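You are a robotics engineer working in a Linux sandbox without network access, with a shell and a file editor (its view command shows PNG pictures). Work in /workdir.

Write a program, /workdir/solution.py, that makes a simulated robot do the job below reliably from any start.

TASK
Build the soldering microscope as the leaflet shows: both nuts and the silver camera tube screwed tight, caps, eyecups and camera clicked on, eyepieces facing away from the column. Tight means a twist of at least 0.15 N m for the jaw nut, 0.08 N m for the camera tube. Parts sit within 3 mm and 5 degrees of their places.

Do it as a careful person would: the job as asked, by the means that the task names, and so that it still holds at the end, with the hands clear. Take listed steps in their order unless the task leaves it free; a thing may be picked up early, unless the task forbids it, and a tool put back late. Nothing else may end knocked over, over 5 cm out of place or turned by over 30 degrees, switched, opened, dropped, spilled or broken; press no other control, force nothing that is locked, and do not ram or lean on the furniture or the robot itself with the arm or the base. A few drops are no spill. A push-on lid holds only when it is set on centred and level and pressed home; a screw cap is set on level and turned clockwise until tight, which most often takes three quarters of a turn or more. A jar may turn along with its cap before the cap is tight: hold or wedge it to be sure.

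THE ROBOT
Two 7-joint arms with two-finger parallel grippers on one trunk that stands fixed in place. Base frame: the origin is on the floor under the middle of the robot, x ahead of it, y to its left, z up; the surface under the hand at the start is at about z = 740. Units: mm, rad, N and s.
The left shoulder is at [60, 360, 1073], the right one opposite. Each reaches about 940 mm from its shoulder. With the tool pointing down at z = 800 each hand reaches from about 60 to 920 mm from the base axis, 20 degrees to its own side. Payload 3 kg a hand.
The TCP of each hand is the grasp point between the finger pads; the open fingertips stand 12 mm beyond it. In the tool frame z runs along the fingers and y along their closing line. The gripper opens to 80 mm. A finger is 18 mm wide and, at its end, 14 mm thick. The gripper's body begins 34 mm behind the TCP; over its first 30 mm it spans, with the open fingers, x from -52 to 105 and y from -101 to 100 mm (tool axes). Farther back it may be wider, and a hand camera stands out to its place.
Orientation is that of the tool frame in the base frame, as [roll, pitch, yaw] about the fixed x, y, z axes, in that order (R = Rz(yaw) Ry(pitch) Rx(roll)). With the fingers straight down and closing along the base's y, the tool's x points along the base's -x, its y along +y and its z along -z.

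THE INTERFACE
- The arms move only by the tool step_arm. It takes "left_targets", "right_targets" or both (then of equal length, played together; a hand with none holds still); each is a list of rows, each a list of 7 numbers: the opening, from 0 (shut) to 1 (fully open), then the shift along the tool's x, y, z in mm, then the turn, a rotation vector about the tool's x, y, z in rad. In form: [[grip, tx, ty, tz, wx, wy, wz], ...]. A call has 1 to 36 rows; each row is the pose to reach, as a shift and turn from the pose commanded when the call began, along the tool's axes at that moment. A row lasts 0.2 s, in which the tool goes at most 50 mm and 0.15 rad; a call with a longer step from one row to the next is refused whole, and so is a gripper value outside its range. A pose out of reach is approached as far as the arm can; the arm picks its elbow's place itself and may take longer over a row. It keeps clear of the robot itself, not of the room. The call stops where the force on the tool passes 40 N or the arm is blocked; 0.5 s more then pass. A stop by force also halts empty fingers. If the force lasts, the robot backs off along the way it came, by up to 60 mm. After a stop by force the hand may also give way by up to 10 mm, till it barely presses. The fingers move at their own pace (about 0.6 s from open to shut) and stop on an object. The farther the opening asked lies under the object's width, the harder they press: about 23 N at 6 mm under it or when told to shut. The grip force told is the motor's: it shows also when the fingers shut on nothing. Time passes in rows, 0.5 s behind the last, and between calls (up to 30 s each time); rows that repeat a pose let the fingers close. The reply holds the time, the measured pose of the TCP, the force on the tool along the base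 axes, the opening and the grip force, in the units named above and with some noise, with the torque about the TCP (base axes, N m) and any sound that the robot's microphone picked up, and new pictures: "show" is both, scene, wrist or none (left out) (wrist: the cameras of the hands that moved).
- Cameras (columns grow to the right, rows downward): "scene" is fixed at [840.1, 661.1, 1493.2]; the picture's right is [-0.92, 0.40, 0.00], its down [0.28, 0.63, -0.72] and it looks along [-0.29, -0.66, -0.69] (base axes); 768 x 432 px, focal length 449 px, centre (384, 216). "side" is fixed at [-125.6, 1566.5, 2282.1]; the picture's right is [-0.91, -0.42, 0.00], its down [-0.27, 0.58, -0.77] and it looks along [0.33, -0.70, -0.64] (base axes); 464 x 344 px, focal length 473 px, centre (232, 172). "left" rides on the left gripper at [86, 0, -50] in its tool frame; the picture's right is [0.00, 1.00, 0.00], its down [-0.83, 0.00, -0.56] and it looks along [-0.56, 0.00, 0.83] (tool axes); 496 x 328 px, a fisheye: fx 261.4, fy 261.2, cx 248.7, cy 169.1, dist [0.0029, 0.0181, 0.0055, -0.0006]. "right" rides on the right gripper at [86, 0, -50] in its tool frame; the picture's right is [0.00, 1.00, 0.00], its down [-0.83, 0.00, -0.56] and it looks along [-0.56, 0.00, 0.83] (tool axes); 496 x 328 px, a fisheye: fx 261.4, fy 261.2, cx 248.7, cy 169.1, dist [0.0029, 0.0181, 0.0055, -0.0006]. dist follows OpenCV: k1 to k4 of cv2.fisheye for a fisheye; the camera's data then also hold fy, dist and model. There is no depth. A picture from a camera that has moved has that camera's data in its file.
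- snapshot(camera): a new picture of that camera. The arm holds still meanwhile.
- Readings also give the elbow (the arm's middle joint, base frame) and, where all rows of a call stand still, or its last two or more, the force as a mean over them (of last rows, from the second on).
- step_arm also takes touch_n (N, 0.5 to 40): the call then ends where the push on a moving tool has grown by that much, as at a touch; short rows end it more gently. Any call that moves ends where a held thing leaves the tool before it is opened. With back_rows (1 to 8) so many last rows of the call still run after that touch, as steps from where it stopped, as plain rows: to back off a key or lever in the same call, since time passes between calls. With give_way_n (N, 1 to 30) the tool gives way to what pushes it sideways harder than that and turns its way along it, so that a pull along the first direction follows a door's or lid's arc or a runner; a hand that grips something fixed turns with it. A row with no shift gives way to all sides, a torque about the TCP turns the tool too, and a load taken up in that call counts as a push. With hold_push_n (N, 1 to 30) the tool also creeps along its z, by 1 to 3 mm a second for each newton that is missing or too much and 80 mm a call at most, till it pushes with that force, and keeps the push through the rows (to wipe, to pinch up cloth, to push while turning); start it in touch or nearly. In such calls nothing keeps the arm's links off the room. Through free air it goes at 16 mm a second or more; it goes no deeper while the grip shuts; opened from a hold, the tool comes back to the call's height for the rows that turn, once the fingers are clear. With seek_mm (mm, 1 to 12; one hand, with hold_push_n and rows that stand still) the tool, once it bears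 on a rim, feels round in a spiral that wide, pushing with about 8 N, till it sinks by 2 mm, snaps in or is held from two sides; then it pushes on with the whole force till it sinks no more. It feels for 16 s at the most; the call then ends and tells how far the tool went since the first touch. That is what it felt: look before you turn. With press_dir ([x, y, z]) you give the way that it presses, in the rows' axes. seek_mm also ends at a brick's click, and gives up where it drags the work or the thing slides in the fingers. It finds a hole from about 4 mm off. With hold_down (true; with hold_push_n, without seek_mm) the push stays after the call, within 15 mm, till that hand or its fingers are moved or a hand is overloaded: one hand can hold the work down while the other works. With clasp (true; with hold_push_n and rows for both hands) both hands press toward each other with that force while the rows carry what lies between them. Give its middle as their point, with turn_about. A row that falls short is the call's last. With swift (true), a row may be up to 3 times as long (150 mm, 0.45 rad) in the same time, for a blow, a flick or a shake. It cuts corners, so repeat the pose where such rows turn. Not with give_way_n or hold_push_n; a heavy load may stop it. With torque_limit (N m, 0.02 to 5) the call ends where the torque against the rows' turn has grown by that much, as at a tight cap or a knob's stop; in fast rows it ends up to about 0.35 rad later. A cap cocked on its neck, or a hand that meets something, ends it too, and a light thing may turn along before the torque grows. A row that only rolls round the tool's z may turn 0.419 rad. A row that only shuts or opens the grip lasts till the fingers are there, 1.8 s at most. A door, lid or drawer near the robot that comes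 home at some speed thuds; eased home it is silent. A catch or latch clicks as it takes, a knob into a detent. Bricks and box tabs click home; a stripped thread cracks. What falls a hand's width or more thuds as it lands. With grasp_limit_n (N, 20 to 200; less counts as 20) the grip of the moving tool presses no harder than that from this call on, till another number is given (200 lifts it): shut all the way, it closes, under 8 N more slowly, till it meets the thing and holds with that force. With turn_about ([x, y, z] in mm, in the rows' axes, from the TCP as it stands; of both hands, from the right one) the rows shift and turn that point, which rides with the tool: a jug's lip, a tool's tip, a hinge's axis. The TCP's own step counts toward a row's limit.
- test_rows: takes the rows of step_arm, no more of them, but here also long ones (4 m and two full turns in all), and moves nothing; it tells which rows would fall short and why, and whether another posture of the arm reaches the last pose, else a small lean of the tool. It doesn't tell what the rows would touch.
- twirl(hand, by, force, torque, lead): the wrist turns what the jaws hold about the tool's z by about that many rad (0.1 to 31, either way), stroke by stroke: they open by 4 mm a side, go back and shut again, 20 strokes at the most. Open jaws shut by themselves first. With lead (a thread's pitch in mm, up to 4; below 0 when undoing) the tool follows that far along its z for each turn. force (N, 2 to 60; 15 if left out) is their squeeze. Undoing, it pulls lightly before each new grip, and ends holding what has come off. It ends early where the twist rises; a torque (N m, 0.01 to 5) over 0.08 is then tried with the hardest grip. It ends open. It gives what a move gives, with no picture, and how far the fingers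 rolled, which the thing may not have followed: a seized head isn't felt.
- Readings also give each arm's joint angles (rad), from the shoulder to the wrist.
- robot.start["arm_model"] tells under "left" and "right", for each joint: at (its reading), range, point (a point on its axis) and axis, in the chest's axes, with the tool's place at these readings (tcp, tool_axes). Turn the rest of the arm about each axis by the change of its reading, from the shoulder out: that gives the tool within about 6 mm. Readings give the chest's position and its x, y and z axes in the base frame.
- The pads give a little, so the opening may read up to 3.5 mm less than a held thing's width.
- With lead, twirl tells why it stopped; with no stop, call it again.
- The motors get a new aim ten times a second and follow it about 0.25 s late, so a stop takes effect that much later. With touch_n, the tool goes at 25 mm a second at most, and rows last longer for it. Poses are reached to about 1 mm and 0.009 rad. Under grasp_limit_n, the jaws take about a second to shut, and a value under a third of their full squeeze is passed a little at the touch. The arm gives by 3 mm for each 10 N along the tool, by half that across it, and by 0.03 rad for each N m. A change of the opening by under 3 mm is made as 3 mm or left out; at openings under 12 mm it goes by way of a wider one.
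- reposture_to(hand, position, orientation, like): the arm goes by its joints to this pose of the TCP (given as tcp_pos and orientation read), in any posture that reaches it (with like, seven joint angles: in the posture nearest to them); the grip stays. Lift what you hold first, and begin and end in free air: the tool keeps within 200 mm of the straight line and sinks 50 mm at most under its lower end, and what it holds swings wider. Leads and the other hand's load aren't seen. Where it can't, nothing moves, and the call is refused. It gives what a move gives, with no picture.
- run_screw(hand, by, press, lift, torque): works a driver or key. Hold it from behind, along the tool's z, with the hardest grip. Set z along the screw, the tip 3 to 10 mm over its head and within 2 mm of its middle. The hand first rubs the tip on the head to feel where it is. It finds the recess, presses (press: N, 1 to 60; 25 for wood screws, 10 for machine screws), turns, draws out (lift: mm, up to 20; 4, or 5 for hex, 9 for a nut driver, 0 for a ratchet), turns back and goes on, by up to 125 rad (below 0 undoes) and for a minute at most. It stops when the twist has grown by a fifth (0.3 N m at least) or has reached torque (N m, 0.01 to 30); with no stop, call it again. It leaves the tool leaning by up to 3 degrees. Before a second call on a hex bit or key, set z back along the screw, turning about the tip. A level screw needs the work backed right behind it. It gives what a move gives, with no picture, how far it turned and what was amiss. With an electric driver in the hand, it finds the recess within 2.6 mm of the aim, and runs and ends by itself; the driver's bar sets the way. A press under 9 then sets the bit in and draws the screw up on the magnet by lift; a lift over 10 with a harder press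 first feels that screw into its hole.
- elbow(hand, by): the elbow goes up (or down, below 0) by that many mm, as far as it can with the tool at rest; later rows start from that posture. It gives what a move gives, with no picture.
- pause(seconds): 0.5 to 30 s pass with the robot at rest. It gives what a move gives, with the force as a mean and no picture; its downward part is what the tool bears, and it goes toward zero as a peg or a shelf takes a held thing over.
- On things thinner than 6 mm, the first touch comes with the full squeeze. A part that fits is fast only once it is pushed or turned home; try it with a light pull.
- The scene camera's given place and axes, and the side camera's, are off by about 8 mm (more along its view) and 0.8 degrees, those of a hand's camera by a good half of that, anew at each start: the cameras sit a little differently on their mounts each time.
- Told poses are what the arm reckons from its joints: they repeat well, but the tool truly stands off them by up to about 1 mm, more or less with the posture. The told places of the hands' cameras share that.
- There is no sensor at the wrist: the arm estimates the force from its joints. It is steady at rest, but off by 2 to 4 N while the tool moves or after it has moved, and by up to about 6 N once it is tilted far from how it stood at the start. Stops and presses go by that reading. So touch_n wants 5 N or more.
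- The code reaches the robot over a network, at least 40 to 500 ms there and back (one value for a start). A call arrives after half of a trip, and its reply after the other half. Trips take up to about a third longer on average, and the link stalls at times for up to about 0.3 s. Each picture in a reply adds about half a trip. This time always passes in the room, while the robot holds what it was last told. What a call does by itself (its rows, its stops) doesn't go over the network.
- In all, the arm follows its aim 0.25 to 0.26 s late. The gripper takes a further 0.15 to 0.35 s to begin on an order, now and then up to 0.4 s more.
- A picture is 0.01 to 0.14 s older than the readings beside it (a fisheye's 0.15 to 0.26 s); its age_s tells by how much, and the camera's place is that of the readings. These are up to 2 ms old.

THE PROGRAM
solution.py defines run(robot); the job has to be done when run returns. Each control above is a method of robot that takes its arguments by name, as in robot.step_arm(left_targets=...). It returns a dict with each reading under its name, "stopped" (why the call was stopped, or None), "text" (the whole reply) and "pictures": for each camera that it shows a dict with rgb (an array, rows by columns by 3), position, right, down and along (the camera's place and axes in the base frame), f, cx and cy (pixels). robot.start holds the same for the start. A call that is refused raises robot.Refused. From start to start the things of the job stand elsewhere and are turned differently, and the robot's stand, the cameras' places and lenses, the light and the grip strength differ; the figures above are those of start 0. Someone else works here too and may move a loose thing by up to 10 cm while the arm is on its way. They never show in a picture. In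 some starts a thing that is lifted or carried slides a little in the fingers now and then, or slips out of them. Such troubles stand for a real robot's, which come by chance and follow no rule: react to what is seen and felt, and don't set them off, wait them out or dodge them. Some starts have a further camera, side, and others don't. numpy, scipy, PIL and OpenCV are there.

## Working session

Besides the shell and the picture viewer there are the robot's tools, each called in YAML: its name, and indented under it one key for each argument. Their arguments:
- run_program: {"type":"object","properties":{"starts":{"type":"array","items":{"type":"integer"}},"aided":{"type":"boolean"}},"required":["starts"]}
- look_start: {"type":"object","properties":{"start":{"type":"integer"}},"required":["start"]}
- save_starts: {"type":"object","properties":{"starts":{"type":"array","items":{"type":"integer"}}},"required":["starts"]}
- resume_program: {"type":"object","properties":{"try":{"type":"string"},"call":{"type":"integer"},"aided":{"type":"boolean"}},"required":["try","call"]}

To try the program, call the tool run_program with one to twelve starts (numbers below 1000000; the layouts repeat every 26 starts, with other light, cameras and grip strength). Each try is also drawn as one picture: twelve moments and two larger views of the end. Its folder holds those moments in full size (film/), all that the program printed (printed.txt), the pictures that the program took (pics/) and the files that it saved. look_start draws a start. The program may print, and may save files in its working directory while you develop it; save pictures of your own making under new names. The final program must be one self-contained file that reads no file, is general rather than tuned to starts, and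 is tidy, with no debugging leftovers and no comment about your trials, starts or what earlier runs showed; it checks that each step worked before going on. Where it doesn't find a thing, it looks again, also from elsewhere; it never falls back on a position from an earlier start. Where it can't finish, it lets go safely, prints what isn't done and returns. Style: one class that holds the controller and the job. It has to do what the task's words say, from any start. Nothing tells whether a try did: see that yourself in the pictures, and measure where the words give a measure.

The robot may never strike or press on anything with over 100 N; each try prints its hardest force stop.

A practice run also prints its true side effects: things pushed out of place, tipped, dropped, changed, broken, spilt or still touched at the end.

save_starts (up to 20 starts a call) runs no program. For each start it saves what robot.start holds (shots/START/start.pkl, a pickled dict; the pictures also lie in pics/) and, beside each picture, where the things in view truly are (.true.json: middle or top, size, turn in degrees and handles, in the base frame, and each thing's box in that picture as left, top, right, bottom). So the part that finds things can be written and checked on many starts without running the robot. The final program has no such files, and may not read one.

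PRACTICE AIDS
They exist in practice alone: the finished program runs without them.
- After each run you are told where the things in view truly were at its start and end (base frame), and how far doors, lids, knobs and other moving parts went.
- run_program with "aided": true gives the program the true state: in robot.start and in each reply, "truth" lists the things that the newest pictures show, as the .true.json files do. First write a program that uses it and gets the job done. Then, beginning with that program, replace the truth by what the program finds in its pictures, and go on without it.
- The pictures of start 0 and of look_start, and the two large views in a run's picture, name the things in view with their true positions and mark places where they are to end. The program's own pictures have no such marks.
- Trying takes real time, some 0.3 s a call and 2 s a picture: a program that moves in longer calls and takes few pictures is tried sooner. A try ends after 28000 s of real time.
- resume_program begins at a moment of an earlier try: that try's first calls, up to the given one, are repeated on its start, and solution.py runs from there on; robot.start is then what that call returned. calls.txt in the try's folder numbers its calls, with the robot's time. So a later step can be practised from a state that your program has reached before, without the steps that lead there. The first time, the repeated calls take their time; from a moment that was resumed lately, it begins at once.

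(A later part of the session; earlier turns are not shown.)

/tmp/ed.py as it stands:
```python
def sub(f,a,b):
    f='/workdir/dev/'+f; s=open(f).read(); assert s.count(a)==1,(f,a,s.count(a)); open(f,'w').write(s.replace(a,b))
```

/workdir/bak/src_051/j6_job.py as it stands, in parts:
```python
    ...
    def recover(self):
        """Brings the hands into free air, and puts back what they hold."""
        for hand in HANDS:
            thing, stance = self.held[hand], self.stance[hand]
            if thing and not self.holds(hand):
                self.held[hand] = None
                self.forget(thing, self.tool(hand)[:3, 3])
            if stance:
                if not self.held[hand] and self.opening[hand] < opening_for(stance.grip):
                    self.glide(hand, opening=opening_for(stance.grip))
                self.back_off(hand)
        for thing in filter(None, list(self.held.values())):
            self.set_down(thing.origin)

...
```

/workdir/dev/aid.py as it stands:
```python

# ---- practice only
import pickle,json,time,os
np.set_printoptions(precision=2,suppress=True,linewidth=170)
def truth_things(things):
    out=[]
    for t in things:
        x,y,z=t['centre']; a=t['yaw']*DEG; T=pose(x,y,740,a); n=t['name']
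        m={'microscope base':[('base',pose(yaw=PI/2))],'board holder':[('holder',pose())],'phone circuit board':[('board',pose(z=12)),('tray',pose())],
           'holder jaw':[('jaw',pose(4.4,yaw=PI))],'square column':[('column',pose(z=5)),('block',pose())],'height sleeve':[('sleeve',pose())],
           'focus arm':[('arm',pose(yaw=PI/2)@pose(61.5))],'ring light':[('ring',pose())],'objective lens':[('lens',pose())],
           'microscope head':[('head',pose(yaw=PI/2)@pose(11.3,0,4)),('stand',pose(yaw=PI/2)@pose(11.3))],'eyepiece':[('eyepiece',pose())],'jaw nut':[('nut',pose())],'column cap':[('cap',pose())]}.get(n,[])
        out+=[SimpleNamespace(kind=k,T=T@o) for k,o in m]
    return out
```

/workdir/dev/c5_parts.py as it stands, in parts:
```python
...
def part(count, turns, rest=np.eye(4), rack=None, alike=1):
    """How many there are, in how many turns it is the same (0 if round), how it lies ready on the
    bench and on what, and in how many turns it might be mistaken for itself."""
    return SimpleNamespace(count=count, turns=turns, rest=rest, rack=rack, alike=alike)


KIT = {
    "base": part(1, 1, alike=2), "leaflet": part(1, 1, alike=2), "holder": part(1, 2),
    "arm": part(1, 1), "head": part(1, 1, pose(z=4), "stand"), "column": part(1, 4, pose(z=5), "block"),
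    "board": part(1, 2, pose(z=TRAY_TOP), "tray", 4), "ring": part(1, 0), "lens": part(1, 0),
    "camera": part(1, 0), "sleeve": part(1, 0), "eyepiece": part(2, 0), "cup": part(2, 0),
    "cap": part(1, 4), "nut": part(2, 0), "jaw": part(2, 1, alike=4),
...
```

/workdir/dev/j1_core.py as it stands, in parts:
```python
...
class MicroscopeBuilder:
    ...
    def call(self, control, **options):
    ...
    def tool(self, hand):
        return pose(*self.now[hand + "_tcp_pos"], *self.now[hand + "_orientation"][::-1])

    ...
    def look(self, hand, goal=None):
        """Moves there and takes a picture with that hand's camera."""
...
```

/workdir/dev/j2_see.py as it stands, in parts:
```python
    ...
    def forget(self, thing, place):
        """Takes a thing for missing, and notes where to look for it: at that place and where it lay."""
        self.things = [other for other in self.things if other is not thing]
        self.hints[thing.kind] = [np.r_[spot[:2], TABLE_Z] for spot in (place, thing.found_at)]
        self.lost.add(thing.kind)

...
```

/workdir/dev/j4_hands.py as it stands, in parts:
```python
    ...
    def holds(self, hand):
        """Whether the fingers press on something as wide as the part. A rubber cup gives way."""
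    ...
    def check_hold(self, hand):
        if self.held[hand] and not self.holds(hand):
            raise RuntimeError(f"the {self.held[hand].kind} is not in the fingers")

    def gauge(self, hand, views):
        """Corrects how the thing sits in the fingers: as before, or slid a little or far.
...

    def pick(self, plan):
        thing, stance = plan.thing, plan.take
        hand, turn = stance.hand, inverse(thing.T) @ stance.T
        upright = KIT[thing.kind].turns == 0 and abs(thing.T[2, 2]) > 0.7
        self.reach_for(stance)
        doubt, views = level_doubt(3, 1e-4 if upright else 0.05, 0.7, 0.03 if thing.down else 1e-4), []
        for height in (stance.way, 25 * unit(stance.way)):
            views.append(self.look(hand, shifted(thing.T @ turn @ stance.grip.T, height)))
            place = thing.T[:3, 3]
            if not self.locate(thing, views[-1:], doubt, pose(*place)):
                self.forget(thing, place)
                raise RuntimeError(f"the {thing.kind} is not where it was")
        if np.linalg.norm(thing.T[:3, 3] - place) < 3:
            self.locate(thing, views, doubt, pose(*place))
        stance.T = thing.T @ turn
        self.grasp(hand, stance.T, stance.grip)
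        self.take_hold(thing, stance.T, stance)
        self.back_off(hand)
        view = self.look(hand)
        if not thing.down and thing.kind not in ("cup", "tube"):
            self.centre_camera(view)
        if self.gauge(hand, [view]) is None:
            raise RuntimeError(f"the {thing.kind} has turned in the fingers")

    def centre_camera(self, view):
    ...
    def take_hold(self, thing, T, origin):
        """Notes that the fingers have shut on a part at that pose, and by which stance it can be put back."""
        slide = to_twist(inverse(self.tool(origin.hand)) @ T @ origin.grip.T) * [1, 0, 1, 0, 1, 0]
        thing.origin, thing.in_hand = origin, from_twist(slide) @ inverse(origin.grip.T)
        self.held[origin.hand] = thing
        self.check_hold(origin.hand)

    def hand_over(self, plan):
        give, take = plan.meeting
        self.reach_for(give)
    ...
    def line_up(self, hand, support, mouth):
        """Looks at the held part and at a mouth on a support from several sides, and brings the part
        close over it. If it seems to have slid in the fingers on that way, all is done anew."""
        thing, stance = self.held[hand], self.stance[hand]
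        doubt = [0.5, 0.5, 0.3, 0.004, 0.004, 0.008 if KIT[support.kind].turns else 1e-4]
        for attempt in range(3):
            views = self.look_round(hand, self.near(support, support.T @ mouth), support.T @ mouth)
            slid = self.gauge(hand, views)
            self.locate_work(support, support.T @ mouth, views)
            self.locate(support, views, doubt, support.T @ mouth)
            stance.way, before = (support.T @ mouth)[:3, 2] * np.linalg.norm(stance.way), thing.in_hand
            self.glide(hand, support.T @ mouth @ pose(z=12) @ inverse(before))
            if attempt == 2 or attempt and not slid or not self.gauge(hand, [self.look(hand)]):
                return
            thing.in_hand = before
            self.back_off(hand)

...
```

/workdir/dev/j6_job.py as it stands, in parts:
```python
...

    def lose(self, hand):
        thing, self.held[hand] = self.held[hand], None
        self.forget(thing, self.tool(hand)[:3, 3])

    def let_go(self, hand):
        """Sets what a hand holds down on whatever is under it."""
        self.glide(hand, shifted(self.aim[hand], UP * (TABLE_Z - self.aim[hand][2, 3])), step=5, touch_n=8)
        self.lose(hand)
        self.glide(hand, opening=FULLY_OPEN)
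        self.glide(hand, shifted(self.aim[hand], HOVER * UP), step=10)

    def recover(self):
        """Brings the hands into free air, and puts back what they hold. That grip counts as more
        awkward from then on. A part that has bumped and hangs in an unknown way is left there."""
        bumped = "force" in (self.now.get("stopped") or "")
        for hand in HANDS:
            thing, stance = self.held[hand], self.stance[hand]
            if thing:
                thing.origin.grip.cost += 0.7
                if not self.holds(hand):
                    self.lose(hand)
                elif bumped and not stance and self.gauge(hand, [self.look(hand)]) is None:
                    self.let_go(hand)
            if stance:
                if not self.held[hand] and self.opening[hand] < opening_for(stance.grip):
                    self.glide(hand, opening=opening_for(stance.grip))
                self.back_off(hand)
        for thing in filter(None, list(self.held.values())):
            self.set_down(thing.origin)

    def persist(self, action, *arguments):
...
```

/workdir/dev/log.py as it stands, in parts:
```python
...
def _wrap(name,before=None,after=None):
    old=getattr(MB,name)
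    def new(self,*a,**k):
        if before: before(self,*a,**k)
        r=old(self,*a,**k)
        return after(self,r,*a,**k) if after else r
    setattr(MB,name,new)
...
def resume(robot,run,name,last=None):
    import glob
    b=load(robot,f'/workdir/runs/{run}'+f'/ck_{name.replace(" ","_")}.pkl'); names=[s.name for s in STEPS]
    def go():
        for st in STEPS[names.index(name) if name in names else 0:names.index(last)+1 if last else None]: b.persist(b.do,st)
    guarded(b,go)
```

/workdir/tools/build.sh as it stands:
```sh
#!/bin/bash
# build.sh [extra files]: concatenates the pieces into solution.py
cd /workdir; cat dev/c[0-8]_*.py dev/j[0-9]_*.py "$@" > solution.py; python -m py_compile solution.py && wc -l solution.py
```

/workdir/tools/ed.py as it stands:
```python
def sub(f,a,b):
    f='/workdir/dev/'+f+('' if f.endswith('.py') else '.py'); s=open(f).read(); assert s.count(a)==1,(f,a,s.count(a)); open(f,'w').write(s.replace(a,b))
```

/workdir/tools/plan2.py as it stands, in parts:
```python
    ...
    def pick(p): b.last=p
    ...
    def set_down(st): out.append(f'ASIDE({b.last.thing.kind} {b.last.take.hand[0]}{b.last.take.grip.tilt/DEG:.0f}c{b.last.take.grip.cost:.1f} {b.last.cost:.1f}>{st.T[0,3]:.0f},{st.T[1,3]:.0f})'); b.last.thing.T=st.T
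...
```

```bash
cd /workdir && grep -n "SQUEEZE =" -r dev/c*.py; grep -n "def chance_pinches" -A32 dev/c8_plan.py dev/c5_parts.py | cut -d- -f3- | cut -c1-130; grep -v "^  \[" runs/054_start194/trace.txt | sed -n '/#765 /,/#790 /p' | cut -c1-170; echo; grep -v "^  \[" runs/054_start193/trace.txt | sed -n '/#860 /,/#880 /p' | cut -c1-170
```

```text
dev/c8_plan.py:88:SQUEEZE = 14.0    # How far under a part's width the fingers are told to shut.
dev/c5_parts.py:232:def chance_pinches(thing, chance):
    """Chance ways to hold a part as it lies, wherever the pads find two opposite faces and its
    weight will not turn it between them."""
    shape, up = SHAPES[thing.kind], grasp_poses(thing)[0][2, :3]
    points, (volume, centre) = surface_points(shape, 2), bulk(shape)
    for s in chance.choice(shape, 12000):
        across = (s["T"] @ pose(yaw=s["round"] * chance.uniform(0, PI)))[:3, chance.integers(3)] * chance.choice(SIDES)
        if abs(across @ up) > 0.5:
            continue
        down = unit(across * (across @ up) - up)
        T = (frame([np.cross(across, down), across, down], apply(s["T"], chance.uniform(-1, 1, 3) * s["half"]))
             @ pose(pitch=chance.normal(0.15, 0.45)) @ pose(chance.uniform(-5, 5), 0, chance.uniform(-10, 0)))
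        x, y, z = apply(inverse(T), points).T
        between, on_pads = (abs(x) < 9.5) & (abs(z) < 12.5), (abs(x) < 7) & (abs(z) < 10)
        if not on_pads.any():
            continue
        sides = y[between].min(), y[between].max()
        faces = [np.c_[x, z][on_pads & (abs(y - side) < 0.4)] for side in sides]
        T = T @ pose(y=np.mean(sides))
        lever = np.cross(T[:3, 3] - centre, up)
        if (10 < np.ptp(sides) < 72 and (cdist(*faces) < 1.5).any(1).sum() > 3
                and volume * abs(lever @ across) < MOST_MOMENT):
            yield make_grip(T, np.ptp(sides).round(1), cost=2 + np.linalg.norm(lever) / 30,
                            play=chance.choice((2.5, 4.0)))


def landings(thing, T):
    """The poses in which a part may be let go so that it settles at a pose. A squat one that has
    fallen on its side need not be turned back all the way."""
    if thing.kind not in SQUAT or thing.down in (None, FOOT):
        return [T]
    points = surface_points(SHAPES[thing.kind], 8)
    tipped = [T @ from_twist(np.r_[0, 0, 0, lean * unit(np.cross(thing.down, FOOT))]) for lean in (0, -0.3, 0.3)]
  #765 step_ r [] p=[ 607.2   44.1 1020.6] F=[ 1.9 -2.3  1.8] Tz=0.51 w=28.6 g=31.8 t=1742.2 
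* inserted True [ 0.95 -0.46  0.42  0.05 -0.18 -0.03] []
  #766 step_ r [] p=[ 607.    43.4 1020.3] F=[-0.1  0.   1.6] Tz=0.41 w=38.5 g=0.1 t=1743.9 
  #767 step_ r [] p=[ 597.9   42.7 1031.6] F=[ 1.  -0.7 -0.5] Tz=0.12 w=38.5 g=0.0 t=1745.3 
  #768 step_ r [] p=[ 566.2   40.8 1074.9] F=[ 0.7 -0.6  0.6] Tz=0.28 w=38.5 g=0.0 t=1746.5 
  #769 step_ r ['show'] p=[ 566.5   41.  1075.4] F=[ 0.2 -0.2  0.3] Tz=0.26 w=38.5 g=0.1 t=1747.9 
  #770 step_ r ['show'] p=[ 574.5  120.6 1085.3] F=[0.4 0.2 1.7] Tz=0.27 w=38.5 g=0.2 t=1750.0 
  #771 step_ r ['show'] p=[ 516.    34.7 1038.2] F=[ 0.6 -0.6  0.4] Tz=0.11 w=38.5 g=0.1 t=1752.0 
  #772 step_ r [] p=[ 566.3   40.4 1075.9] F=[-0.2 -1.9  0.9] Tz=0.36 w=38.5 g=0.1 t=1753.4 
== before first cup call 772 clock 1753.4 cpu 220
* pick cup [ 480.98 -120.94  739.35] right 0 [ 0.  0. 15.] 0.0 0.5 0.1
  #773 repos r [] p=[ 480.7 -121.1 1079.8] F=[ 1.2 -1.2  1.1] Tz=0.04 w=38.5 g=0.1 t=1768.6 
  #774 repos r [] p=[ 481.6 -121.2  824.6] F=[ 0.  -1.4  4.3] Tz=0.3 w=38.5 g=0.1 t=1770.5 
  #775 step_ r ['show'] p=[ 481.5 -121.2  824.6] F=[ 0.  -1.3  4.3] Tz=0.3 w=45.6 g=0.1 t=1772.3 
  #776 step_ r ['show'] p=[ 481.2 -121.   779.8] F=[1.  0.3 3.1] Tz=0.31 w=45.6 g=0.0 t=1774.1 
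  #777 step_ r ['touch_n'] p=[ 481.2 -120.8  754.9] F=[ 1.8 -0.8  1.6] Tz=0.23 w=45.6 g=0.2 t=1776.2 
  #778 step_ r [] p=[ 481.1 -120.8  755.2] F=[ 0.5 -3.4  2.1] Tz=0.11 w=23.2 g=5.1 t=1777.5 stops so far: 1, the hardest at 40 N | stopped in row 1 (right hand): the forc
* TROUBLE the right hand stopped short: stopped in row 1 (right hand): the force on the tool passed its limit at 40 N (the readings are from after the stop); the commande
  #779 step_ r [] p=[ 481.1 -120.8  755.2] F=[ 0.7 -3.1  1.1] Tz=0.11 w=46.2 g=0.0 t=1779.1 stops so far: 1, the hardest at 40 N
  #780 step_ r [] p=[ 480.9 -120.7  770.3] F=[ 0.5 -1.5  0. ] Tz=-0.03 w=46.2 g=0.1 t=1780.5 stops so far: 1, the hardest at 40 N
  #781 step_ r [] p=[ 481.3 -120.8  824.5] F=[ 1.2 -0.2  0. ] Tz=0.11 w=46.2 g=0.0 t=1781.8 stops so far: 1, the hardest at 40 N
* pick cup [ 481.18 -120.87  740.07] right 0 [ 0.  0. 15.] 0.0 0.3 0.1
  #782 repos r [] p=[ 481.5 -121.1  825. ] F=[-1.3 -0.7 -0.4] Tz=0.06 w=46.2 g=0.1 t=1784.3 stops so far: 1, the hardest at 40 N
  #783 step_ r ['show'] p=[ 481.4 -120.9  825. ] F=[-1.1 -1.1  0. ] Tz=0.02 w=46.2 g=0.0 t=1785.8 stops so far: 1, the hardest at 40 N
  #784 step_ r ['show'] p=[ 481.3 -121.1  780.1] F=[0.7 0.2 1.2] Tz=0.22 w=46.2 g=0.0 t=1787.7 stops so far: 1, the hardest at 40 N
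  #785 step_ r ['touch_n'] p=[ 481.5 -120.7  755. ] F=[ 0.1 -1.   2.3] Tz=0.22 w=46.2 g=0.1 t=1790.0 stops so far: 1, the hardest at 40 N
  #786 step_ r [] p=[ 481.6 -120.7  755.2] F=[ 0.4 -0.3  2.7] Tz=0.18 w=23.6 g=4.2 t=1791.7 stops so far: 1, the hardest at 40 N
  #787 step_ r [] p=[ 481.2 -121.   770.1] F=[ 1.2 -1.7  0.8] Tz=0.1 w=23.6 g=4.4 t=1793.0 stops so far: 1, the hardest at 40 N
  #788 step_ r [] p=[ 480.9 -121.1  825.1] F=[0.6 0.1 1.1] Tz=0.25 w=23.6 g=4.9 t=1794.3 stops so far: 1, the hardest at 40 N
  #789 step_ r ['show'] p=[ 480.9 -121.   825. ] F=[0.5 0.1 1.4] Tz=0.26 w=23.6 g=4.4 t=1795.7 stops so far: 1, the hardest at 40 N
  #790 repos r [] p=[ 481.8 -121.3  989.8] F=[-1.4 -0.7  0.8] Tz=0.14 w=23.6 g=4.4 t=1797.9 stops so far: 1, the hardest at 40 N

  #860 repos l [] p=[529.9 128.6 925.2] F=[-1.7  0.8 -1.1] Tz=-0.09 w=39.9 g=0.1 t=1816.4 
  #862 repos l [] p=[494.8 216.9 958.1] F=[-2.8  0.4  0. ] Tz=-0.08 w=39.9 g=0.0 t=1818.2 
  #865 repos l [] p=[482.3 239.  965.6] F=[-1.8  0.4 -0.3] Tz=-0.01 w=39.9 g=0.0 t=1819.7 
  #867 step_ l [] p=[469.5 260.6 972.7] F=[-1.   0.6 -1. ] Tz=-0.1 w=39.9 g=0.1 t=1821.6 
  #870 step_ l [] p=[456.7 277.5 987.3] F=[-0.6  1.4 -1.3] Tz=-0.24 w=39.9 g=0.2 t=1823.6 
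  #872 step_ l [] p=[455.4 278.1 987.1] F=[-0.4  1.7 -1.5] Tz=-0.14 w=39.9 g=0.1 t=1824.7 left hand out of reach, approached as far as the arm can: row 1 (row 1: the arm 
* TROUBLE the left hand stopped short: out of reach
* pick camera [ 756.42 -335.53  739.69] right 15 [ 0.  0. 27.] 0.0 0.1 0.3
  #873 repos l [] p=[ 454.9  279.  1080.1] F=[-1.6  0.5 -2.1] Tz=-0.04 w=39.9 g=0.1 t=1827.3 
  #874 repos l [] p=[502.1 380.4 926.4] F=[-0.3  1.1 -2.2] Tz=-0.01 w=39.9 g=0.0 t=1830.2 
  #875 repos l [] p=[ 329.9  410.1 1300.2] F=[-0.9 -0.2 -1.5] Tz=-0.05 w=39.9 g=0.1 t=1832.9 
  #876 repos r [] p=[ 756.6 -336.5  990.7] F=[0.1 0.4 0.2] Tz=0.1 w=36.5 g=0.2 t=1835.1 
  #877 repos r [] p=[ 756.4 -335.8  837.3] F=[-1.2  0.4  0.9] Tz=-0.06 w=36.5 g=0.0 t=1836.4 
  #878 step_ r ['show'] p=[ 756.3 -335.8  836.7] F=[-0.9  0.   0.5] Tz=-0.04 w=53.6 g=0.1 t=1837.9 
  #879 step_ r ['show'] p=[ 756.  -335.5  791.3] F=[-1.1  0.2  0.5] Tz=-0.01 w=53.6 g=0.0 t=1839.5 
  #880 step_ r ['touch_n'] p=[ 756.3 -335.6  766.6] F=[-0.8 -0.1  1.6] Tz=0.03 w=53.6 g=0.1 t=1841.5 
```

```bash
cd /workdir && sed -n '/before first cup/,/#870 /p' runs/054_start188/trace.txt | cut -c1-170 | head -120
```

```text
== before first cup call 825 clock 1946.0 cpu 233
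* pick cup [ 593.94 -319.17  740.16] right 0 [ 0.  0. 15.] 0.0 0.3 0.1
  #826 repos l [] p=[ 524.2  278.  1220.7] F=[-1.7  0.7 -0.4] Tz=-0.09 w=39.5 g=0.1 t=1955.6 
  #827 repos l [] p=[ 330.2  409.  1299.4] F=[ 0.3  0.5 -0.6] Tz=0.0 w=39.5 g=0.0 t=1957.5 
  #828 repos r [] p=[ 594.1 -318.9  825. ] F=[-1.7  1.   0.9] Tz=0.16 w=39.3 g=0.1 t=1960.6 
  #829 step_ r ['show'] p=[ 594.1 -319.1  825.3] F=[-1.2  0.9  1. ] Tz=0.14 w=46.4 g=0.0 t=1962.5 
  [360] pick cup sup 0.65 seen 153 move [-0.23  0.33  1.08  0.   -0.    0.  ]
  #830 step_ r ['show'] p=[ 593.2 -318.4  781.1] F=[-1.1  1.1 -1.2] Tz=-0.03 w=46.4 g=0.1 t=1964.4 
  [361] pick cup sup 0.57 seen 216 move [-0.23  0.04  0.26  0.   -0.    0.  ]
  [362] pick cup sup 0.63 seen 421 move [-0.03 -0.01  0.14  0.   -0.    0.  ]
  #831 step_ r ['touch_n'] p=[ 593.4 -319.2  756.7] F=[-0.6  1.   0.6] Tz=-0.05 w=46.4 g=0.0 t=1966.7 
  #832 step_ r [] p=[ 593.2 -319.3  756.7] F=[0.2 1.7 0.6] Tz=0.0 w=28.5 g=22.8 t=1968.2 
  #833 step_ r [] p=[ 593.3 -319.3  772. ] F=[ 1.2  1.  -1.5] Tz=0.03 w=23.6 g=6.5 t=1970.1 stopped in row 3 (right hand): the held thing left the tool; the commanded pos
  #834 step_ r [] p=[ 593.4 -319.3  772.2] F=[ 1.4  0.9 -1.4] Tz=0.03 w=23.2 g=5.0 t=1971.2 
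  #835 step_ r [] p=[ 593.  -318.9  825. ] F=[-1.8  0.9 -1.9] Tz=0.03 w=23.2 g=4.7 t=1972.6 
  #836 step_ r ['show'] p=[ 593.1 -318.8  824.8] F=[-1.9  1.  -2. ] Tz=0.02 w=23.2 g=4.9 t=1974.1 
  [363] gauge cup sup 0.13 seen 180 move [ 0.16  0.02  0.2  -0.02  0.35 -0.  ]
  [364] gauge cup sup 0.52 seen 182 move [ 1.03 -0.02  1.76  0.16  1.43 -0.  ]
  [365] gauge cup sup 0.52 seen 182 move [ 1.05 -0.02  1.78  0.16  1.44 -0.  ]
* slid cup [1.  1.8 1.4]
  #837 repos r [] p=[ 593.7 -318.6 1080.4] F=[ 0.4  0.1 -0.6] Tz=-0.07 w=23.2 g=5.1 t=1976.7 
  #838 repos r [] p=[ 518.7  -91.6 1083.9] F=[-1.7 -0.4 -1.4] Tz=0.0 w=23.2 g=5.0 t=1978.8 
  #839 step_ r ['show'] p=[ 518.8  -91.8 1083.9] F=[-1.6 -0.1 -1.5] Tz=0.01 w=23.2 g=5.2 t=1980.3 
  #840 step_ r ['show'] p=[ 572.7  -46.3 1124.3] F=[-1.5 -0.8  0.3] Tz=-0.02 w=23.2 g=5.1 t=1982.8 
  #841 step_ r ['show'] p=[ 486.3  -20.6 1061.4] F=[-0.8 -0.5 -0.8] Tz=0.1 w=23.2 g=5.0 t=1984.9 
  #842 step_ r [] p=[ 518.   -91.7 1083.8] F=[-2.2  1.8 -1.4] Tz=-0.13 w=23.2 g=5.2 t=1986.5 
  [366] gauge cup sup 0.48 seen 505 move [ 0.03  0.06  0.02  0.18 -0.12 -0.  ]
  [367] gauge cup sup 0.48 seen 510 move [ 0.09  0.08  0.    0.19 -0.1  -0.  ]
  [368] gauge cup sup 0.48 seen 510 move [ 0.1   0.08 -0.    0.19 -0.09 -0.  ]
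  [369] locate_work head+eyepiece sup 0.48 seen 776 move [-0.23  0.22  0.82  0.03 -0.2  -0.51]
  [370] locate_work head+eyepiece sup 0.48 seen 775 move [-0.22  0.22  0.81  0.03 -0.2   8.42]
  [371] locate_work head+eyepiece sup 0.35 seen 777 move [ 0.55  0.51 -0.17  0.47 -0.03 -8.71]
  [372] locate_work head+eyepiece sup 0.17 seen 692 move [ 0.4   0.42  0.04 -0.    0.09  3.54]
  [373] locate_work head+eyepiece sup 0.16 seen 801 move [ 0.36  0.45  0.05 -0.05  0.18 -3.22]
  [374] line_up eyepiece sup 0.65 seen 244 move [ 0.1   0.05 -0.01  0.03  0.03  0.  ]
  #843 step_ r [] p=[ 539.1  -89.2 1055.8] F=[-0.7  0.1  0.8] Tz=-0.08 w=27.2 g=20.1 t=1990.0 
  #844 step_ r ['show'] p=[ 538.8  -89.4 1054.9] F=[-0.9  0.8  0.7] Tz=-0.03 w=34.2 g=35.6 t=1991.5 
  [375] gauge cup sup 0.44 seen 231 move [-0.    0.07  0.05  0.29 -0.14 -0.  ]
  [376] gauge cup sup 0.46 seen 229 move [-0.23  0.12  0.33  0.33 -0.36 -0.01]
  [377] gauge cup sup 0.46 seen 228 move [-0.23  0.12  0.34  0.33 -0.36 -0.01]
  #845 step_ r ['touch_n'] p=[ 544.1  -89.3 1048.4] F=[-1.9  1.3  1.6] Tz=-0.03 w=34.2 g=36.1 t=1993.5 
  #846 step_ r ['touch_n'] p=[ 546.   -88.8 1047.1] F=[-2.4  1.1  0.8] Tz=-0.03 w=34.2 g=36.1 t=1995.4 stopped in row 5 (right hand): touch
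  #847 step_ r [] p=[ 546.1  -88.8 1047.1] F=[-2.3  1.   0.6] Tz=0.1 w=34.2 g=36.1 t=1996.6 
  #848 step_ r ['show'] p=[ 546.2  -88.9 1047. ] F=[-2.2  1.   0.6] Tz=0.09 w=34.2 g=36.2 t=1998.1 
  [378] gauge cup sup 0.39 seen 200 move [ 0.04  0.06  0.01  0.11  0.01 -0.  ]
  [379] gauge cup sup 0.39 seen 199 move [ 0.36  0.14 -0.14  0.03  0.1   0.  ]
  [380] gauge cup sup 0.38 seen 200 move [ 0.37  0.14 -0.15  0.02  0.08  0.  ]
  #849 step_ r ['hold_push_n', 'press_dir', 'seek_mm'] p=[ 547.2  -87.6 1044.1] F=[-6.  -1.7  7.4] Tz=0.13 w=34.2 g=36.1 t=2016.2 the right tool went since the first touc
  #850 step_ r [] p=[ 546.6  -86.8 1044.2] F=[-1.8 -0.5  2. ] Tz=-0.08 w=34.2 g=35.9 t=2017.4 
  #851 step_ r ['show'] p=[ 546.4  -87.  1043.8] F=[-2.   0.   2.9] Tz=-0.06 w=34.2 g=36.4 t=2018.9 
  [381] gauge cup sup 0.34 seen 188 move [-0.01  0.04  0.04 -0.05  0.61  0.01]
  [382] gauge cup sup 0.35 seen 185 move [ 0.22  0.12 -0.16 -0.03  1.39  0.  ]
  [383] gauge cup sup 0.35 seen 185 move [ 0.34  0.14 -0.28 -0.04  1.58  0.  ]
* inserted False [1.71 1.76 5.27 0.04 0.92 0.83] []
  #852 step_ r [] p=[ 537.6  -87.3 1055. ] F=[-1.   0.1 -0.6] Tz=-0.03 w=34.2 g=35.4 t=2024.0 
  #853 step_ r [] p=[ 517.9  -87.6 1080.8] F=[ 0.6  0.8 -0.6] Tz=-0.16 w=34.2 g=35.9 t=2025.1 
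  #854 step_ r ['show'] p=[ 517.7  -87.7 1081. ] F=[ 0.9  0.9 -0.2] Tz=-0.07 w=34.2 g=36.0 t=2026.6 
  #855 step_ r ['show'] p=[ 571.6  -41.8 1122. ] F=[-0.8  0.5  1. ] Tz=0.0 w=34.2 g=35.9 t=2029.1 
  #856 step_ r ['show'] p=[ 485.5  -16.6 1058.7] F=[0.4 0.6 1.2] Tz=-0.17 w=34.2 g=35.9 t=2031.2 
  #857 step_ r [] p=[ 517.4  -86.9 1081.8] F=[ 0.2  1.3 -1.3] Tz=-0.12 w=34.2 g=36.2 t=2032.8 
  [384] gauge cup sup 0.49 seen 735 move [-0.33 -0.03  0.24  0.16  0.18 -0.  ]
  [385] gauge cup sup 0.49 seen 741 move [-0.72 -0.07  0.56  0.1   0.   -0.  ]
  [386] gauge cup sup 0.49 seen 741 move [-0.73 -0.08  0.57  0.09 -0.   -0.  ]
  [387] locate_work head+eyepiece sup 0.45 seen 787 move [ 2.06  0.97 -0.35 -0.05  0.14  5.5 ]
  [388] locate_work head+eyepiece sup 0.30 seen 804 move [ 0.92  0.87  0.38 -0.09 -0.35 11.69]
  [389] locate_work head+eyepiece sup 0.45 seen 786 move [ 2.07  0.99 -0.35 -0.06  0.14 -3.43]
  [390] locate_work head+eyepiece sup 0.18 seen 698 move [ 1.08  0.83  0.11 -0.09 -0.55  3.69]
  [391] locate_work head+eyepiece sup 0.28 seen 808 move [  1.89   0.55  -0.47   0.66  -0.19 -10.61]
  [392] line_up eyepiece sup 0.64 seen 244 move [ 0.07  0.02 -0.07  0.02  0.   -0.  ]
  #858 step_ r [] p=[ 544.7  -96.5 1055. ] F=[ 1.  -0.7  1.2] Tz=-0.15 w=34.2 g=36.5 t=2036.5 
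  #859 step_ r ['show'] p=[ 544.7  -96.7 1053.9] F=[ 0.8 -1.5  0.3] Tz=-0.02 w=34.2 g=36.2 t=2038.1 
  [393] gauge cup sup 0.44 seen 219 move [-0.01  0.03  0.01  0.02  0.   -0.  ]
  [394] gauge cup sup 0.43 seen 215 move [-0.05  0.06  0.03  0.02  0.02 -0.  ]
  [395] gauge cup sup 0.43 seen 215 move [-0.05  0.06  0.03  0.02  0.02 -0.  ]
  #860 step_ r ['touch_n'] p=[ 550.5  -96.1 1046.7] F=[-0.2 -0.3  0.5] Tz=0.04 w=34.2 g=36.4 t=2040.1 
  #861 step_ r ['touch_n'] p=[ 550.9  -95.7 1046.7] F=[-0.3  0.   1.8] Tz=-0.04 w=34.2 g=36.1 t=2041.8 stopped in row 4 (right hand): touch
  #862 step_ r [] p=[ 550.6  -95.8 1046.4] F=[0.2 0.1 1. ] Tz=-0.04 w=34.2 g=35.7 t=2043.0 
  #863 step_ r ['show'] p=[ 550.6  -95.7 1046.5] F=[0.2 0.1 1. ] Tz=-0.04 w=34.2 g=36.0 t=2044.5 
  [396] gauge cup sup 0.40 seen 190 move [ 0.01  0.01  0.   -0.04 -0.04  0.  ]
  [397] gauge cup sup 0.40 seen 187 move [ 0.2   0.05 -0.12 -0.07  0.04  0.  ]
  [398] gauge cup sup 0.40 seen 185 move [ 0.24  0.05 -0.15 -0.07  0.06  0.  ]
  #864 step_ r ['hold_push_n', 'press_dir', 'seek_mm'] p=[ 552.2  -94.2 1045.8] F=[-5.2 -1.3  6.2] Tz=-0.16 w=34.2 g=35.8 t=2062.3 the right tool went since the first tou
  #865 step_ r [] p=[ 551.9  -94.6 1045.6] F=[-2.5  0.2  3.5] Tz=-0.15 w=34.2 g=36.0 t=2063.6 
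  #866 step_ r ['show'] p=[ 551.8  -94.5 1045.5] F=[-2.8  0.2  3.3] Tz=-0.15 w=34.2 g=36.4 t=2065.1 
  [399] gauge cup sup 0.37 seen 191 move [ 0.    0.02  0.01 -0.06  0.81  0.01]
  [400] gauge cup sup 0.40 seen 182 move [ 0.18  0.07 -0.21 -0.11  1.64  0.01]
  [401] gauge cup sup 0.40 seen 184 move [ 0.28  0.08 -0.29 -0.11  1.72  0.01]
* inserted False [ 0.62  0.47  6.52 -0.01  0.61  0.76] []
  #867 step_ r [] p=[ 542.8  -94.3 1056.1] F=[-0.9  0.8 -1. ] Tz=-0.11 w=34.2 g=36.4 t=2067.1 
  #868 step_ r [] p=[ 522.6  -97.2 1084.4] F=[0.1 1.4 0.2] Tz=-0.13 w=34.2 g=36.0 t=2068.1 
  #869 step_ r ['show'] p=[ 522.4  -96.9 1084.7] F=[0.2 1.3 0.6] Tz=-0.08 w=34.2 g=36.1 t=2069.6 
  #870 step_ r ['show'] p=[ 571.5  -46.5 1124.3] F=[0.2 1.4 0.8] Tz=-0.11 w=34.2 g=36.5 t=2072.0 
```

```bash
cd /workdir && grep -n "holds(\|check_hold" dev/j*.py dev/log.py; cat dev/r8.py; cat tools/ed.py; grep -n "163[5-9]\.\|164[0-1]\." runs/054_start195/calls.txt | cut -c1-200; grep -n "_wrap(" dev/log.py | cut -c1-160
```

```text
dev/j1_core.py:65:                self.check_hold(hand)
dev/j4_hands.py:85:    def holds(self, hand):
dev/j4_hands.py:96:    def check_hold(self, hand):
dev/j4_hands.py:97:        if self.held[hand] and not self.holds(hand):
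dev/j4_hands.py:114:        self.check_hold(hand)
dev/j4_hands.py:185:        self.check_hold(origin.hand)
dev/j6_job.py:23:                if not self.holds(hand):

def run(robot):
    VERB[0]=True
    resume(robot,'052_start171','arm','cap')
def sub(f,a,b):
    f='/workdir/dev/'+f+('' if f.endswith('.py') else '.py'); s=open(f).read(); assert s.count(a)==1,(f,a,s.count(a)); open(f,'w').write(s.replace(a,b))
757:757 1636.2 s step_arm
758:758 1637.3 s step_arm
759:759 1640.5 s reposture_to
36:def _wrap(name,before=None,after=None):
47:_wrap('candidates',after=_cands); _wrap('lost_candidates',after=_cands)
48:_wrap('pick',lambda b,p:b.note('pick',p.thing.kind,p.thing.T[:3,3],p.take.hand,round(p.take.grip.tilt/DEG),p.take.grip.T[:3,3],p.take.grip.skew,round(p.take.
49:_wrap('set_down',lambda b,s:b.note('ASIDE',b.held[s.hand].kind,s.T[:2,3].round()))
50:_wrap('look_about',lambda b,p:b.note('SEARCH',[k for k in KIT if b.missing(k)],p[:2].round()))
66:_wrap('stroke',after=lambda b,r,st,h,g,T,s,angle,pace:(TW.append((angle,r)),b.note('stroke',h,round(g.tilt/DEG),round(angle,1),round(r,2)),r)[-1])
67:_wrap('tighten',lambda b,*a:TW.clear(),lambda b,r,st,*a:(b.note('SCREWED',st.name,r,round(np.mean([t for _,t in TW[-4:]]),2),'turned',round(sum(x for x,_ in 
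68:_wrap('hold_head',after=lambda b,r,*a:(b.note('hold head',r,b.stance[r].grip.width,round(b.stance[r].grip.tilt/DEG),round(b.stance[r].cost,1)),r)[-1])
69:_wrap('locate_head',after=lambda b,r,*a:b.note('head error',round(b.head_error(0)/DEG,1)))
74:_wrap('insert',after=_short)
```

```bash
cd /workdir && mkdir -p bak/src_054 && cp dev/[cj][0-9]_*.py bak/src_054/ && python - <<'E'
exec(open('tools/ed.py').read())
sub('j4_hands','''    def holds(self, hand):
        """Whether the fingers press on something as wide as the part. A rubber cup gives way."""
        def fits():
            gap = self.now[hand + "_grip_width"] - thing.origin.grip.width
            return self.now[hand + "_finger_force"] > 1.5 and (thing.kind == "cup" or -4 < gap < 3)

        thing = self.held[hand]
        if not fits():
            self.call("pause", seconds=1)
        return fits()
''','''    def holds(self, hand, as_meant=False):
        """Whether the fingers press on something, or even on something as wide as the part is where
        it was meant to be held. A rubber cup gives way."""
        def presses():
            width = self.now[hand + "_grip_width"]
            fits = not as_meant or thing.kind == "cup" or -4 < width - thing.origin.grip.width < 3
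            return self.now[hand + "_finger_force"] > 1.5 and width > 2 and fits

        thing = self.held[hand]
        if not presses():
            self.call("pause", seconds=1)
        return presses()

    def lose(self, hand):
        """Takes a hand's part for lost. That grip counts as more awkward from then on."""
        thing, self.held[hand] = self.held[hand], None
        thing.origin.grip.cost += MISHAP
        self.forget(thing, self.tool(hand)[:3, 3])
''')
sub('j4_hands','''    def pick(self, plan):
        thing, stance''','''    def pick(self, plan, anew=False):
        """Takes a part and lifts it. One that slides far in the fingers is set down and taken anew."""
        thing, stance''')
sub('j4_hands','''        if self.gauge(hand, [view]) is None:
            raise RuntimeError(f"the {thing.kind} has turned in the fingers")
''','''        if self.gauge(hand, [view]) is None or not self.holds(hand, as_meant=True):
            raise RuntimeError(f"the {thing.kind} has turned in the fingers")
        if np.linalg.norm((thing.in_hand @ stance.grip.T)[:3, 3]) > 10 and not anew and not KIT[thing.kind].rack:
            self.set_down(stance)
            self.pick(plan, anew=True)
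''')
sub('j4_hands','''        self.held[origin.hand] = thing
        self.check_hold(origin.hand)
''','''        self.held[origin.hand] = thing
        if not self.holds(origin.hand, as_meant=True):
            self.lose(origin.hand)
            raise RuntimeError(f"the fingers have missed the {thing.kind}")
''')
sub('j4_hands','''            slid = self.gauge(hand, views)
''','''            slid = self.gauge(hand, views)
            if slid is None and not self.holds(hand, as_meant=True):
                raise RuntimeError(f"the {thing.kind} has turned in the fingers")
''')
sub('j6_job','''    def lose(self, hand):
        thing, self.held[hand] = self.held[hand], None
        self.forget(thing, self.tool(hand)[:3, 3])

''','')
sub('j6_job','''            if thing:
                thing.origin.grip.cost += 0.7
                if not self.holds(hand):
                    self.lose(hand)
                elif bumped and not stance and self.gauge(hand, [self.look(hand)]) is None:
                    self.let_go(hand)
''','''            if thing and not self.holds(hand):
                self.lose(hand)
            elif thing and bumped and not stance and self.gauge(hand, [self.look(hand)]) is None:
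                self.let_go(hand)
''')
sub('j6_job','''            self.set_down(thing.origin)
''','''            thing.origin.grip.cost += MISHAP
            self.set_down(thing.origin)
''')
E
sed -n 80,100p dev/c8_plan.py; sed -n 36,50p dev/log.py
```

```text
# Bearings and slants in degrees from which the left camera sees the base to be calibrated.
CALIBRATION = [(-90, 35), (-20, 10), (-20, 48), (60, 35)]

HOVER = 70.0    # How far over a grasp the hand looks first.
SEAT_HOVER, LOW_HOVER = 50.0, 27.0    # The same over a seat's mouth, and where there is little room.
MEETING_WAY = 90.0    # How far each hand comes straight to a hand-over.
SLANTED_LIFT = np.array([-30.0, 0.0, 60.0])    # For a part at the end of an arm's reach.
SQUEEZE = 14.0    # How far under a part's width the fingers are told to shut.
PAD_GIVE = 0.06    # By how many mm the pads give for each newton.
GIVE = 0.3    # By how many mm the arm gives for each newton.
READ_SHARE = 0.7    # How much of the highest twist is read on average, at the most, once the pads slip.
MOST_AWKWARD = 9.0    # The highest cost of a grasp that is still used.
def _wrap(name,before=None,after=None):
    old=getattr(MB,name)
    def new(self,*a,**k):
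        if before: before(self,*a,**k)
        r=old(self,*a,**k)
        return after(self,r,*a,**k) if after else r
    setattr(MB,name,new)
def _cands(self,r,kind,*a):
    r=list(r)
    if kind not in self.lost or len(a)==4: _t(f'  cand {kind} '+' '.join(f'{i.T[0,3]:.0f},{i.T[1,3]:.0f},{i.T[2,3]-740:.0f}{"d"+str(i.down) if i.down else ""}:{i.support:.2f}/{i.seen:.0f}'.replace(', ',',') for i in sorted(r,key=lambda i:-i.rank)[:5]))
    return r
_wrap('candidates',after=_cands); _wrap('lost_candidates',after=_cands)
_wrap('pick',lambda b,p:b.note('pick',p.thing.kind,p.thing.T[:3,3],p.take.hand,round(p.take.grip.tilt/DEG),p.take.grip.T[:3,3],p.take.grip.skew,round(p.take.cost,1),round(p.put.cost,1)))
_wrap('set_down',lambda b,s:b.note('ASIDE',b.held[s.hand].kind,s.T[:2,3].round()))
_wrap('look_about',lambda b,p:b.note('SEARCH',[k for k in KIT if b.missing(k)],p[:2].round()))
```

```bash
cd /workdir && python - <<'E'
exec(open('tools/ed.py').read())
sub('c8_plan','''MOST_AWKWARD = 9.0    # The highest cost of a grasp that is still used.
''','''MOST_AWKWARD = 9.0    # The highest cost of a grasp that is still used.
MISHAP = 0.7    # What is added to the cost of a grip each time that something goes wrong with it.
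''')
sub('j6_job','''        """Brings the hands into free air, and puts back what they hold. That grip counts as more
        awkward from then on. A part that has bumped and hangs in an unknown way is left there."""''','''        """Brings the hands into free air, and puts back what they hold. A part that has bumped and
        hangs in an unknown way is set down where it is."""''')
sub('j4_hands','''        """Takes a hand's part for lost. That grip counts as more awkward from then on."""
''','')
sub('log',"_wrap('pick',lambda b,p:","_wrap('pick',lambda b,p,**k:")
E
cat > dev/r8.py <<'E'

def run(robot):
    VERB[0]=True
    resume(robot,'054_start195','first eyepiece','second eyepiece')
E
tools/build.sh dev/aid.py dev/log.py dev/r8.py
```

```text
2677 solution.py
```

resume_program:
  try: "054_start195"
  call: 758

```text
start 195: the program ran to its end; ended at 2249 s after 268 calls; force stops 0; side effects: none; picture: runs/055_start195/film.png
truly, at the start (base frame, mm): microscope base middle [641.0, -34.0, 775.0], turned -84.0 degrees; board holder middle [684.0, 326.0, 758.0], turned 145.0 degrees; phone circuit board middle [511.0, 115.0, 754.0], turned -78.0 degrees; holder jaw middle [611.0, 140.0, 745.0], turned -145.0 degrees; holder jaw middle [518.0, 327.0, 745.0], turned -106.0 degrees; square column middle [851.0, 61.0, 845.0], turned -111.0 degrees; height sleeve middle [579.0, -176.0, 775.0], turned 51.0 degrees; focus arm middle [847.0, 271.0, 769.0], turned 177.0 degrees; ring light middle [713.0, -437.0, 758.0], turned -72.0 degrees; objective lens middle [519.0, -315.0, 754.0], turned -62.0 degrees; microscope head middle [749.0, -267.0, 806.0], turned -68.0 degrees; eyepiece middle [875.0, -60.0, 763.0], turned -69.0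 degrees; eyepiece middle [588.0, -326.0, 763.0], turned -171.0 degrees; jaw nut middle [513.0, -202.0, 747.0], turned -119.0 degrees; jaw nut middle [680.0, -173.0, 747.0], turned -110.0 degrees; column cap middle [496.0, 205.0, 748.0], turned -141.0 degrees
truly, at the end (base frame, mm): microscope base middle [641.0, -33.0, 775.0], turned -84.0 degrees; board holder middle [616.0, -35.0, 778.0], turned 95.0 degrees; phone circuit board middle [616.0, -35.0, 780.0], turned -85.0 degrees; holder jaw middle [612.0, 8.0, 785.0], turned 95.0 degrees; holder jaw middle [620.0, -78.0, 785.0], turned -85.0 degrees; square column middle [725.0, -25.0, 860.0], turned -174.0 degrees; height sleeve middle [725.0, -24.0, 845.0], turned 55.0 degrees; focus arm middle [662.0, -31.0, 908.0], turned -84.0 degrees; ring light middle [440.0, -354.0, 758.0], turned -87.0 degrees; objective lens middle [607.0, -34.0, 796.0], turned -42.0 degrees; microscope head middle [603.0, -37.0, 934.0], turned -86.0 degrees; eyepiece middle [562.0, -76.0, 1002.0], turned -55.0 degrees; eyepiece middle [586.0, -318.0, 763.0], turned -158.0 degrees; jaw nut middle [620.0, -82.0, 797.0], turned -92.0 degrees; jaw nut middle [612.0, 12.0, 797.0], turned -111.0 degrees; column cap middle [723.0, -25.0, 956.0], turned -174.0 degrees
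Traceback (most recent call last):
  File "solution.py", line 2663, in guarded
    try: f()
         ~^^
  File "solution.py", line 2672, in go
    for st in STEPS[names.index(name) if name in names else 0:names.index(last)+1 if last else None]: b.persist(b.do,st)
                                                                                                      ~~~~~~~~~^^^^^^^^^
  File "solution.py", line 2628, in _p
    return _persist(self,g,*a)
  File "solution.py", line 2484, in persist
    return action(*arguments)
  File "solution.py", line 2625, in g
    try: return f(*a)
                ~^^^^
  File "solution.py", line 2522, in do
    plan = self.prepare(step)
  File "solution.py", line 2500, in prepare
    self.account_for_parts()
    ~~~~~~~~~~~~~~~~~~~~~~^^
  File "solution.py", line 1678, in account_for_parts
    self.search(kind)
    ~~~~~~~~~~~^^^^^^
  File "solution.py", line 1673, in search
    raise LookupError(f"a {kind} is not found")
LookupError: a eyepiece is not found
t recent call last):
  File "solution.py", line 2625, in g
    try: return f(*a)
                ~^^^^
  File "solution.py", line 2522, in do
    plan = self.prepare(step)
  File "solution.py", line 2500, in prepare
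    self.account_for_parts()
    ~~~~~~~~~~~~~~~~~~~~~~^^
  File "solution.py", line 1678, in account_for_parts
    self.search(kind)
    ~~~~~~~~~~~^^^^^^
  File "solution.py", line 1673, in search
    raise LookupError(f"a {kind} is not found")
LookupError: a eyepiece is not found

calls 1029 clock 2249.1 cpu 151
```

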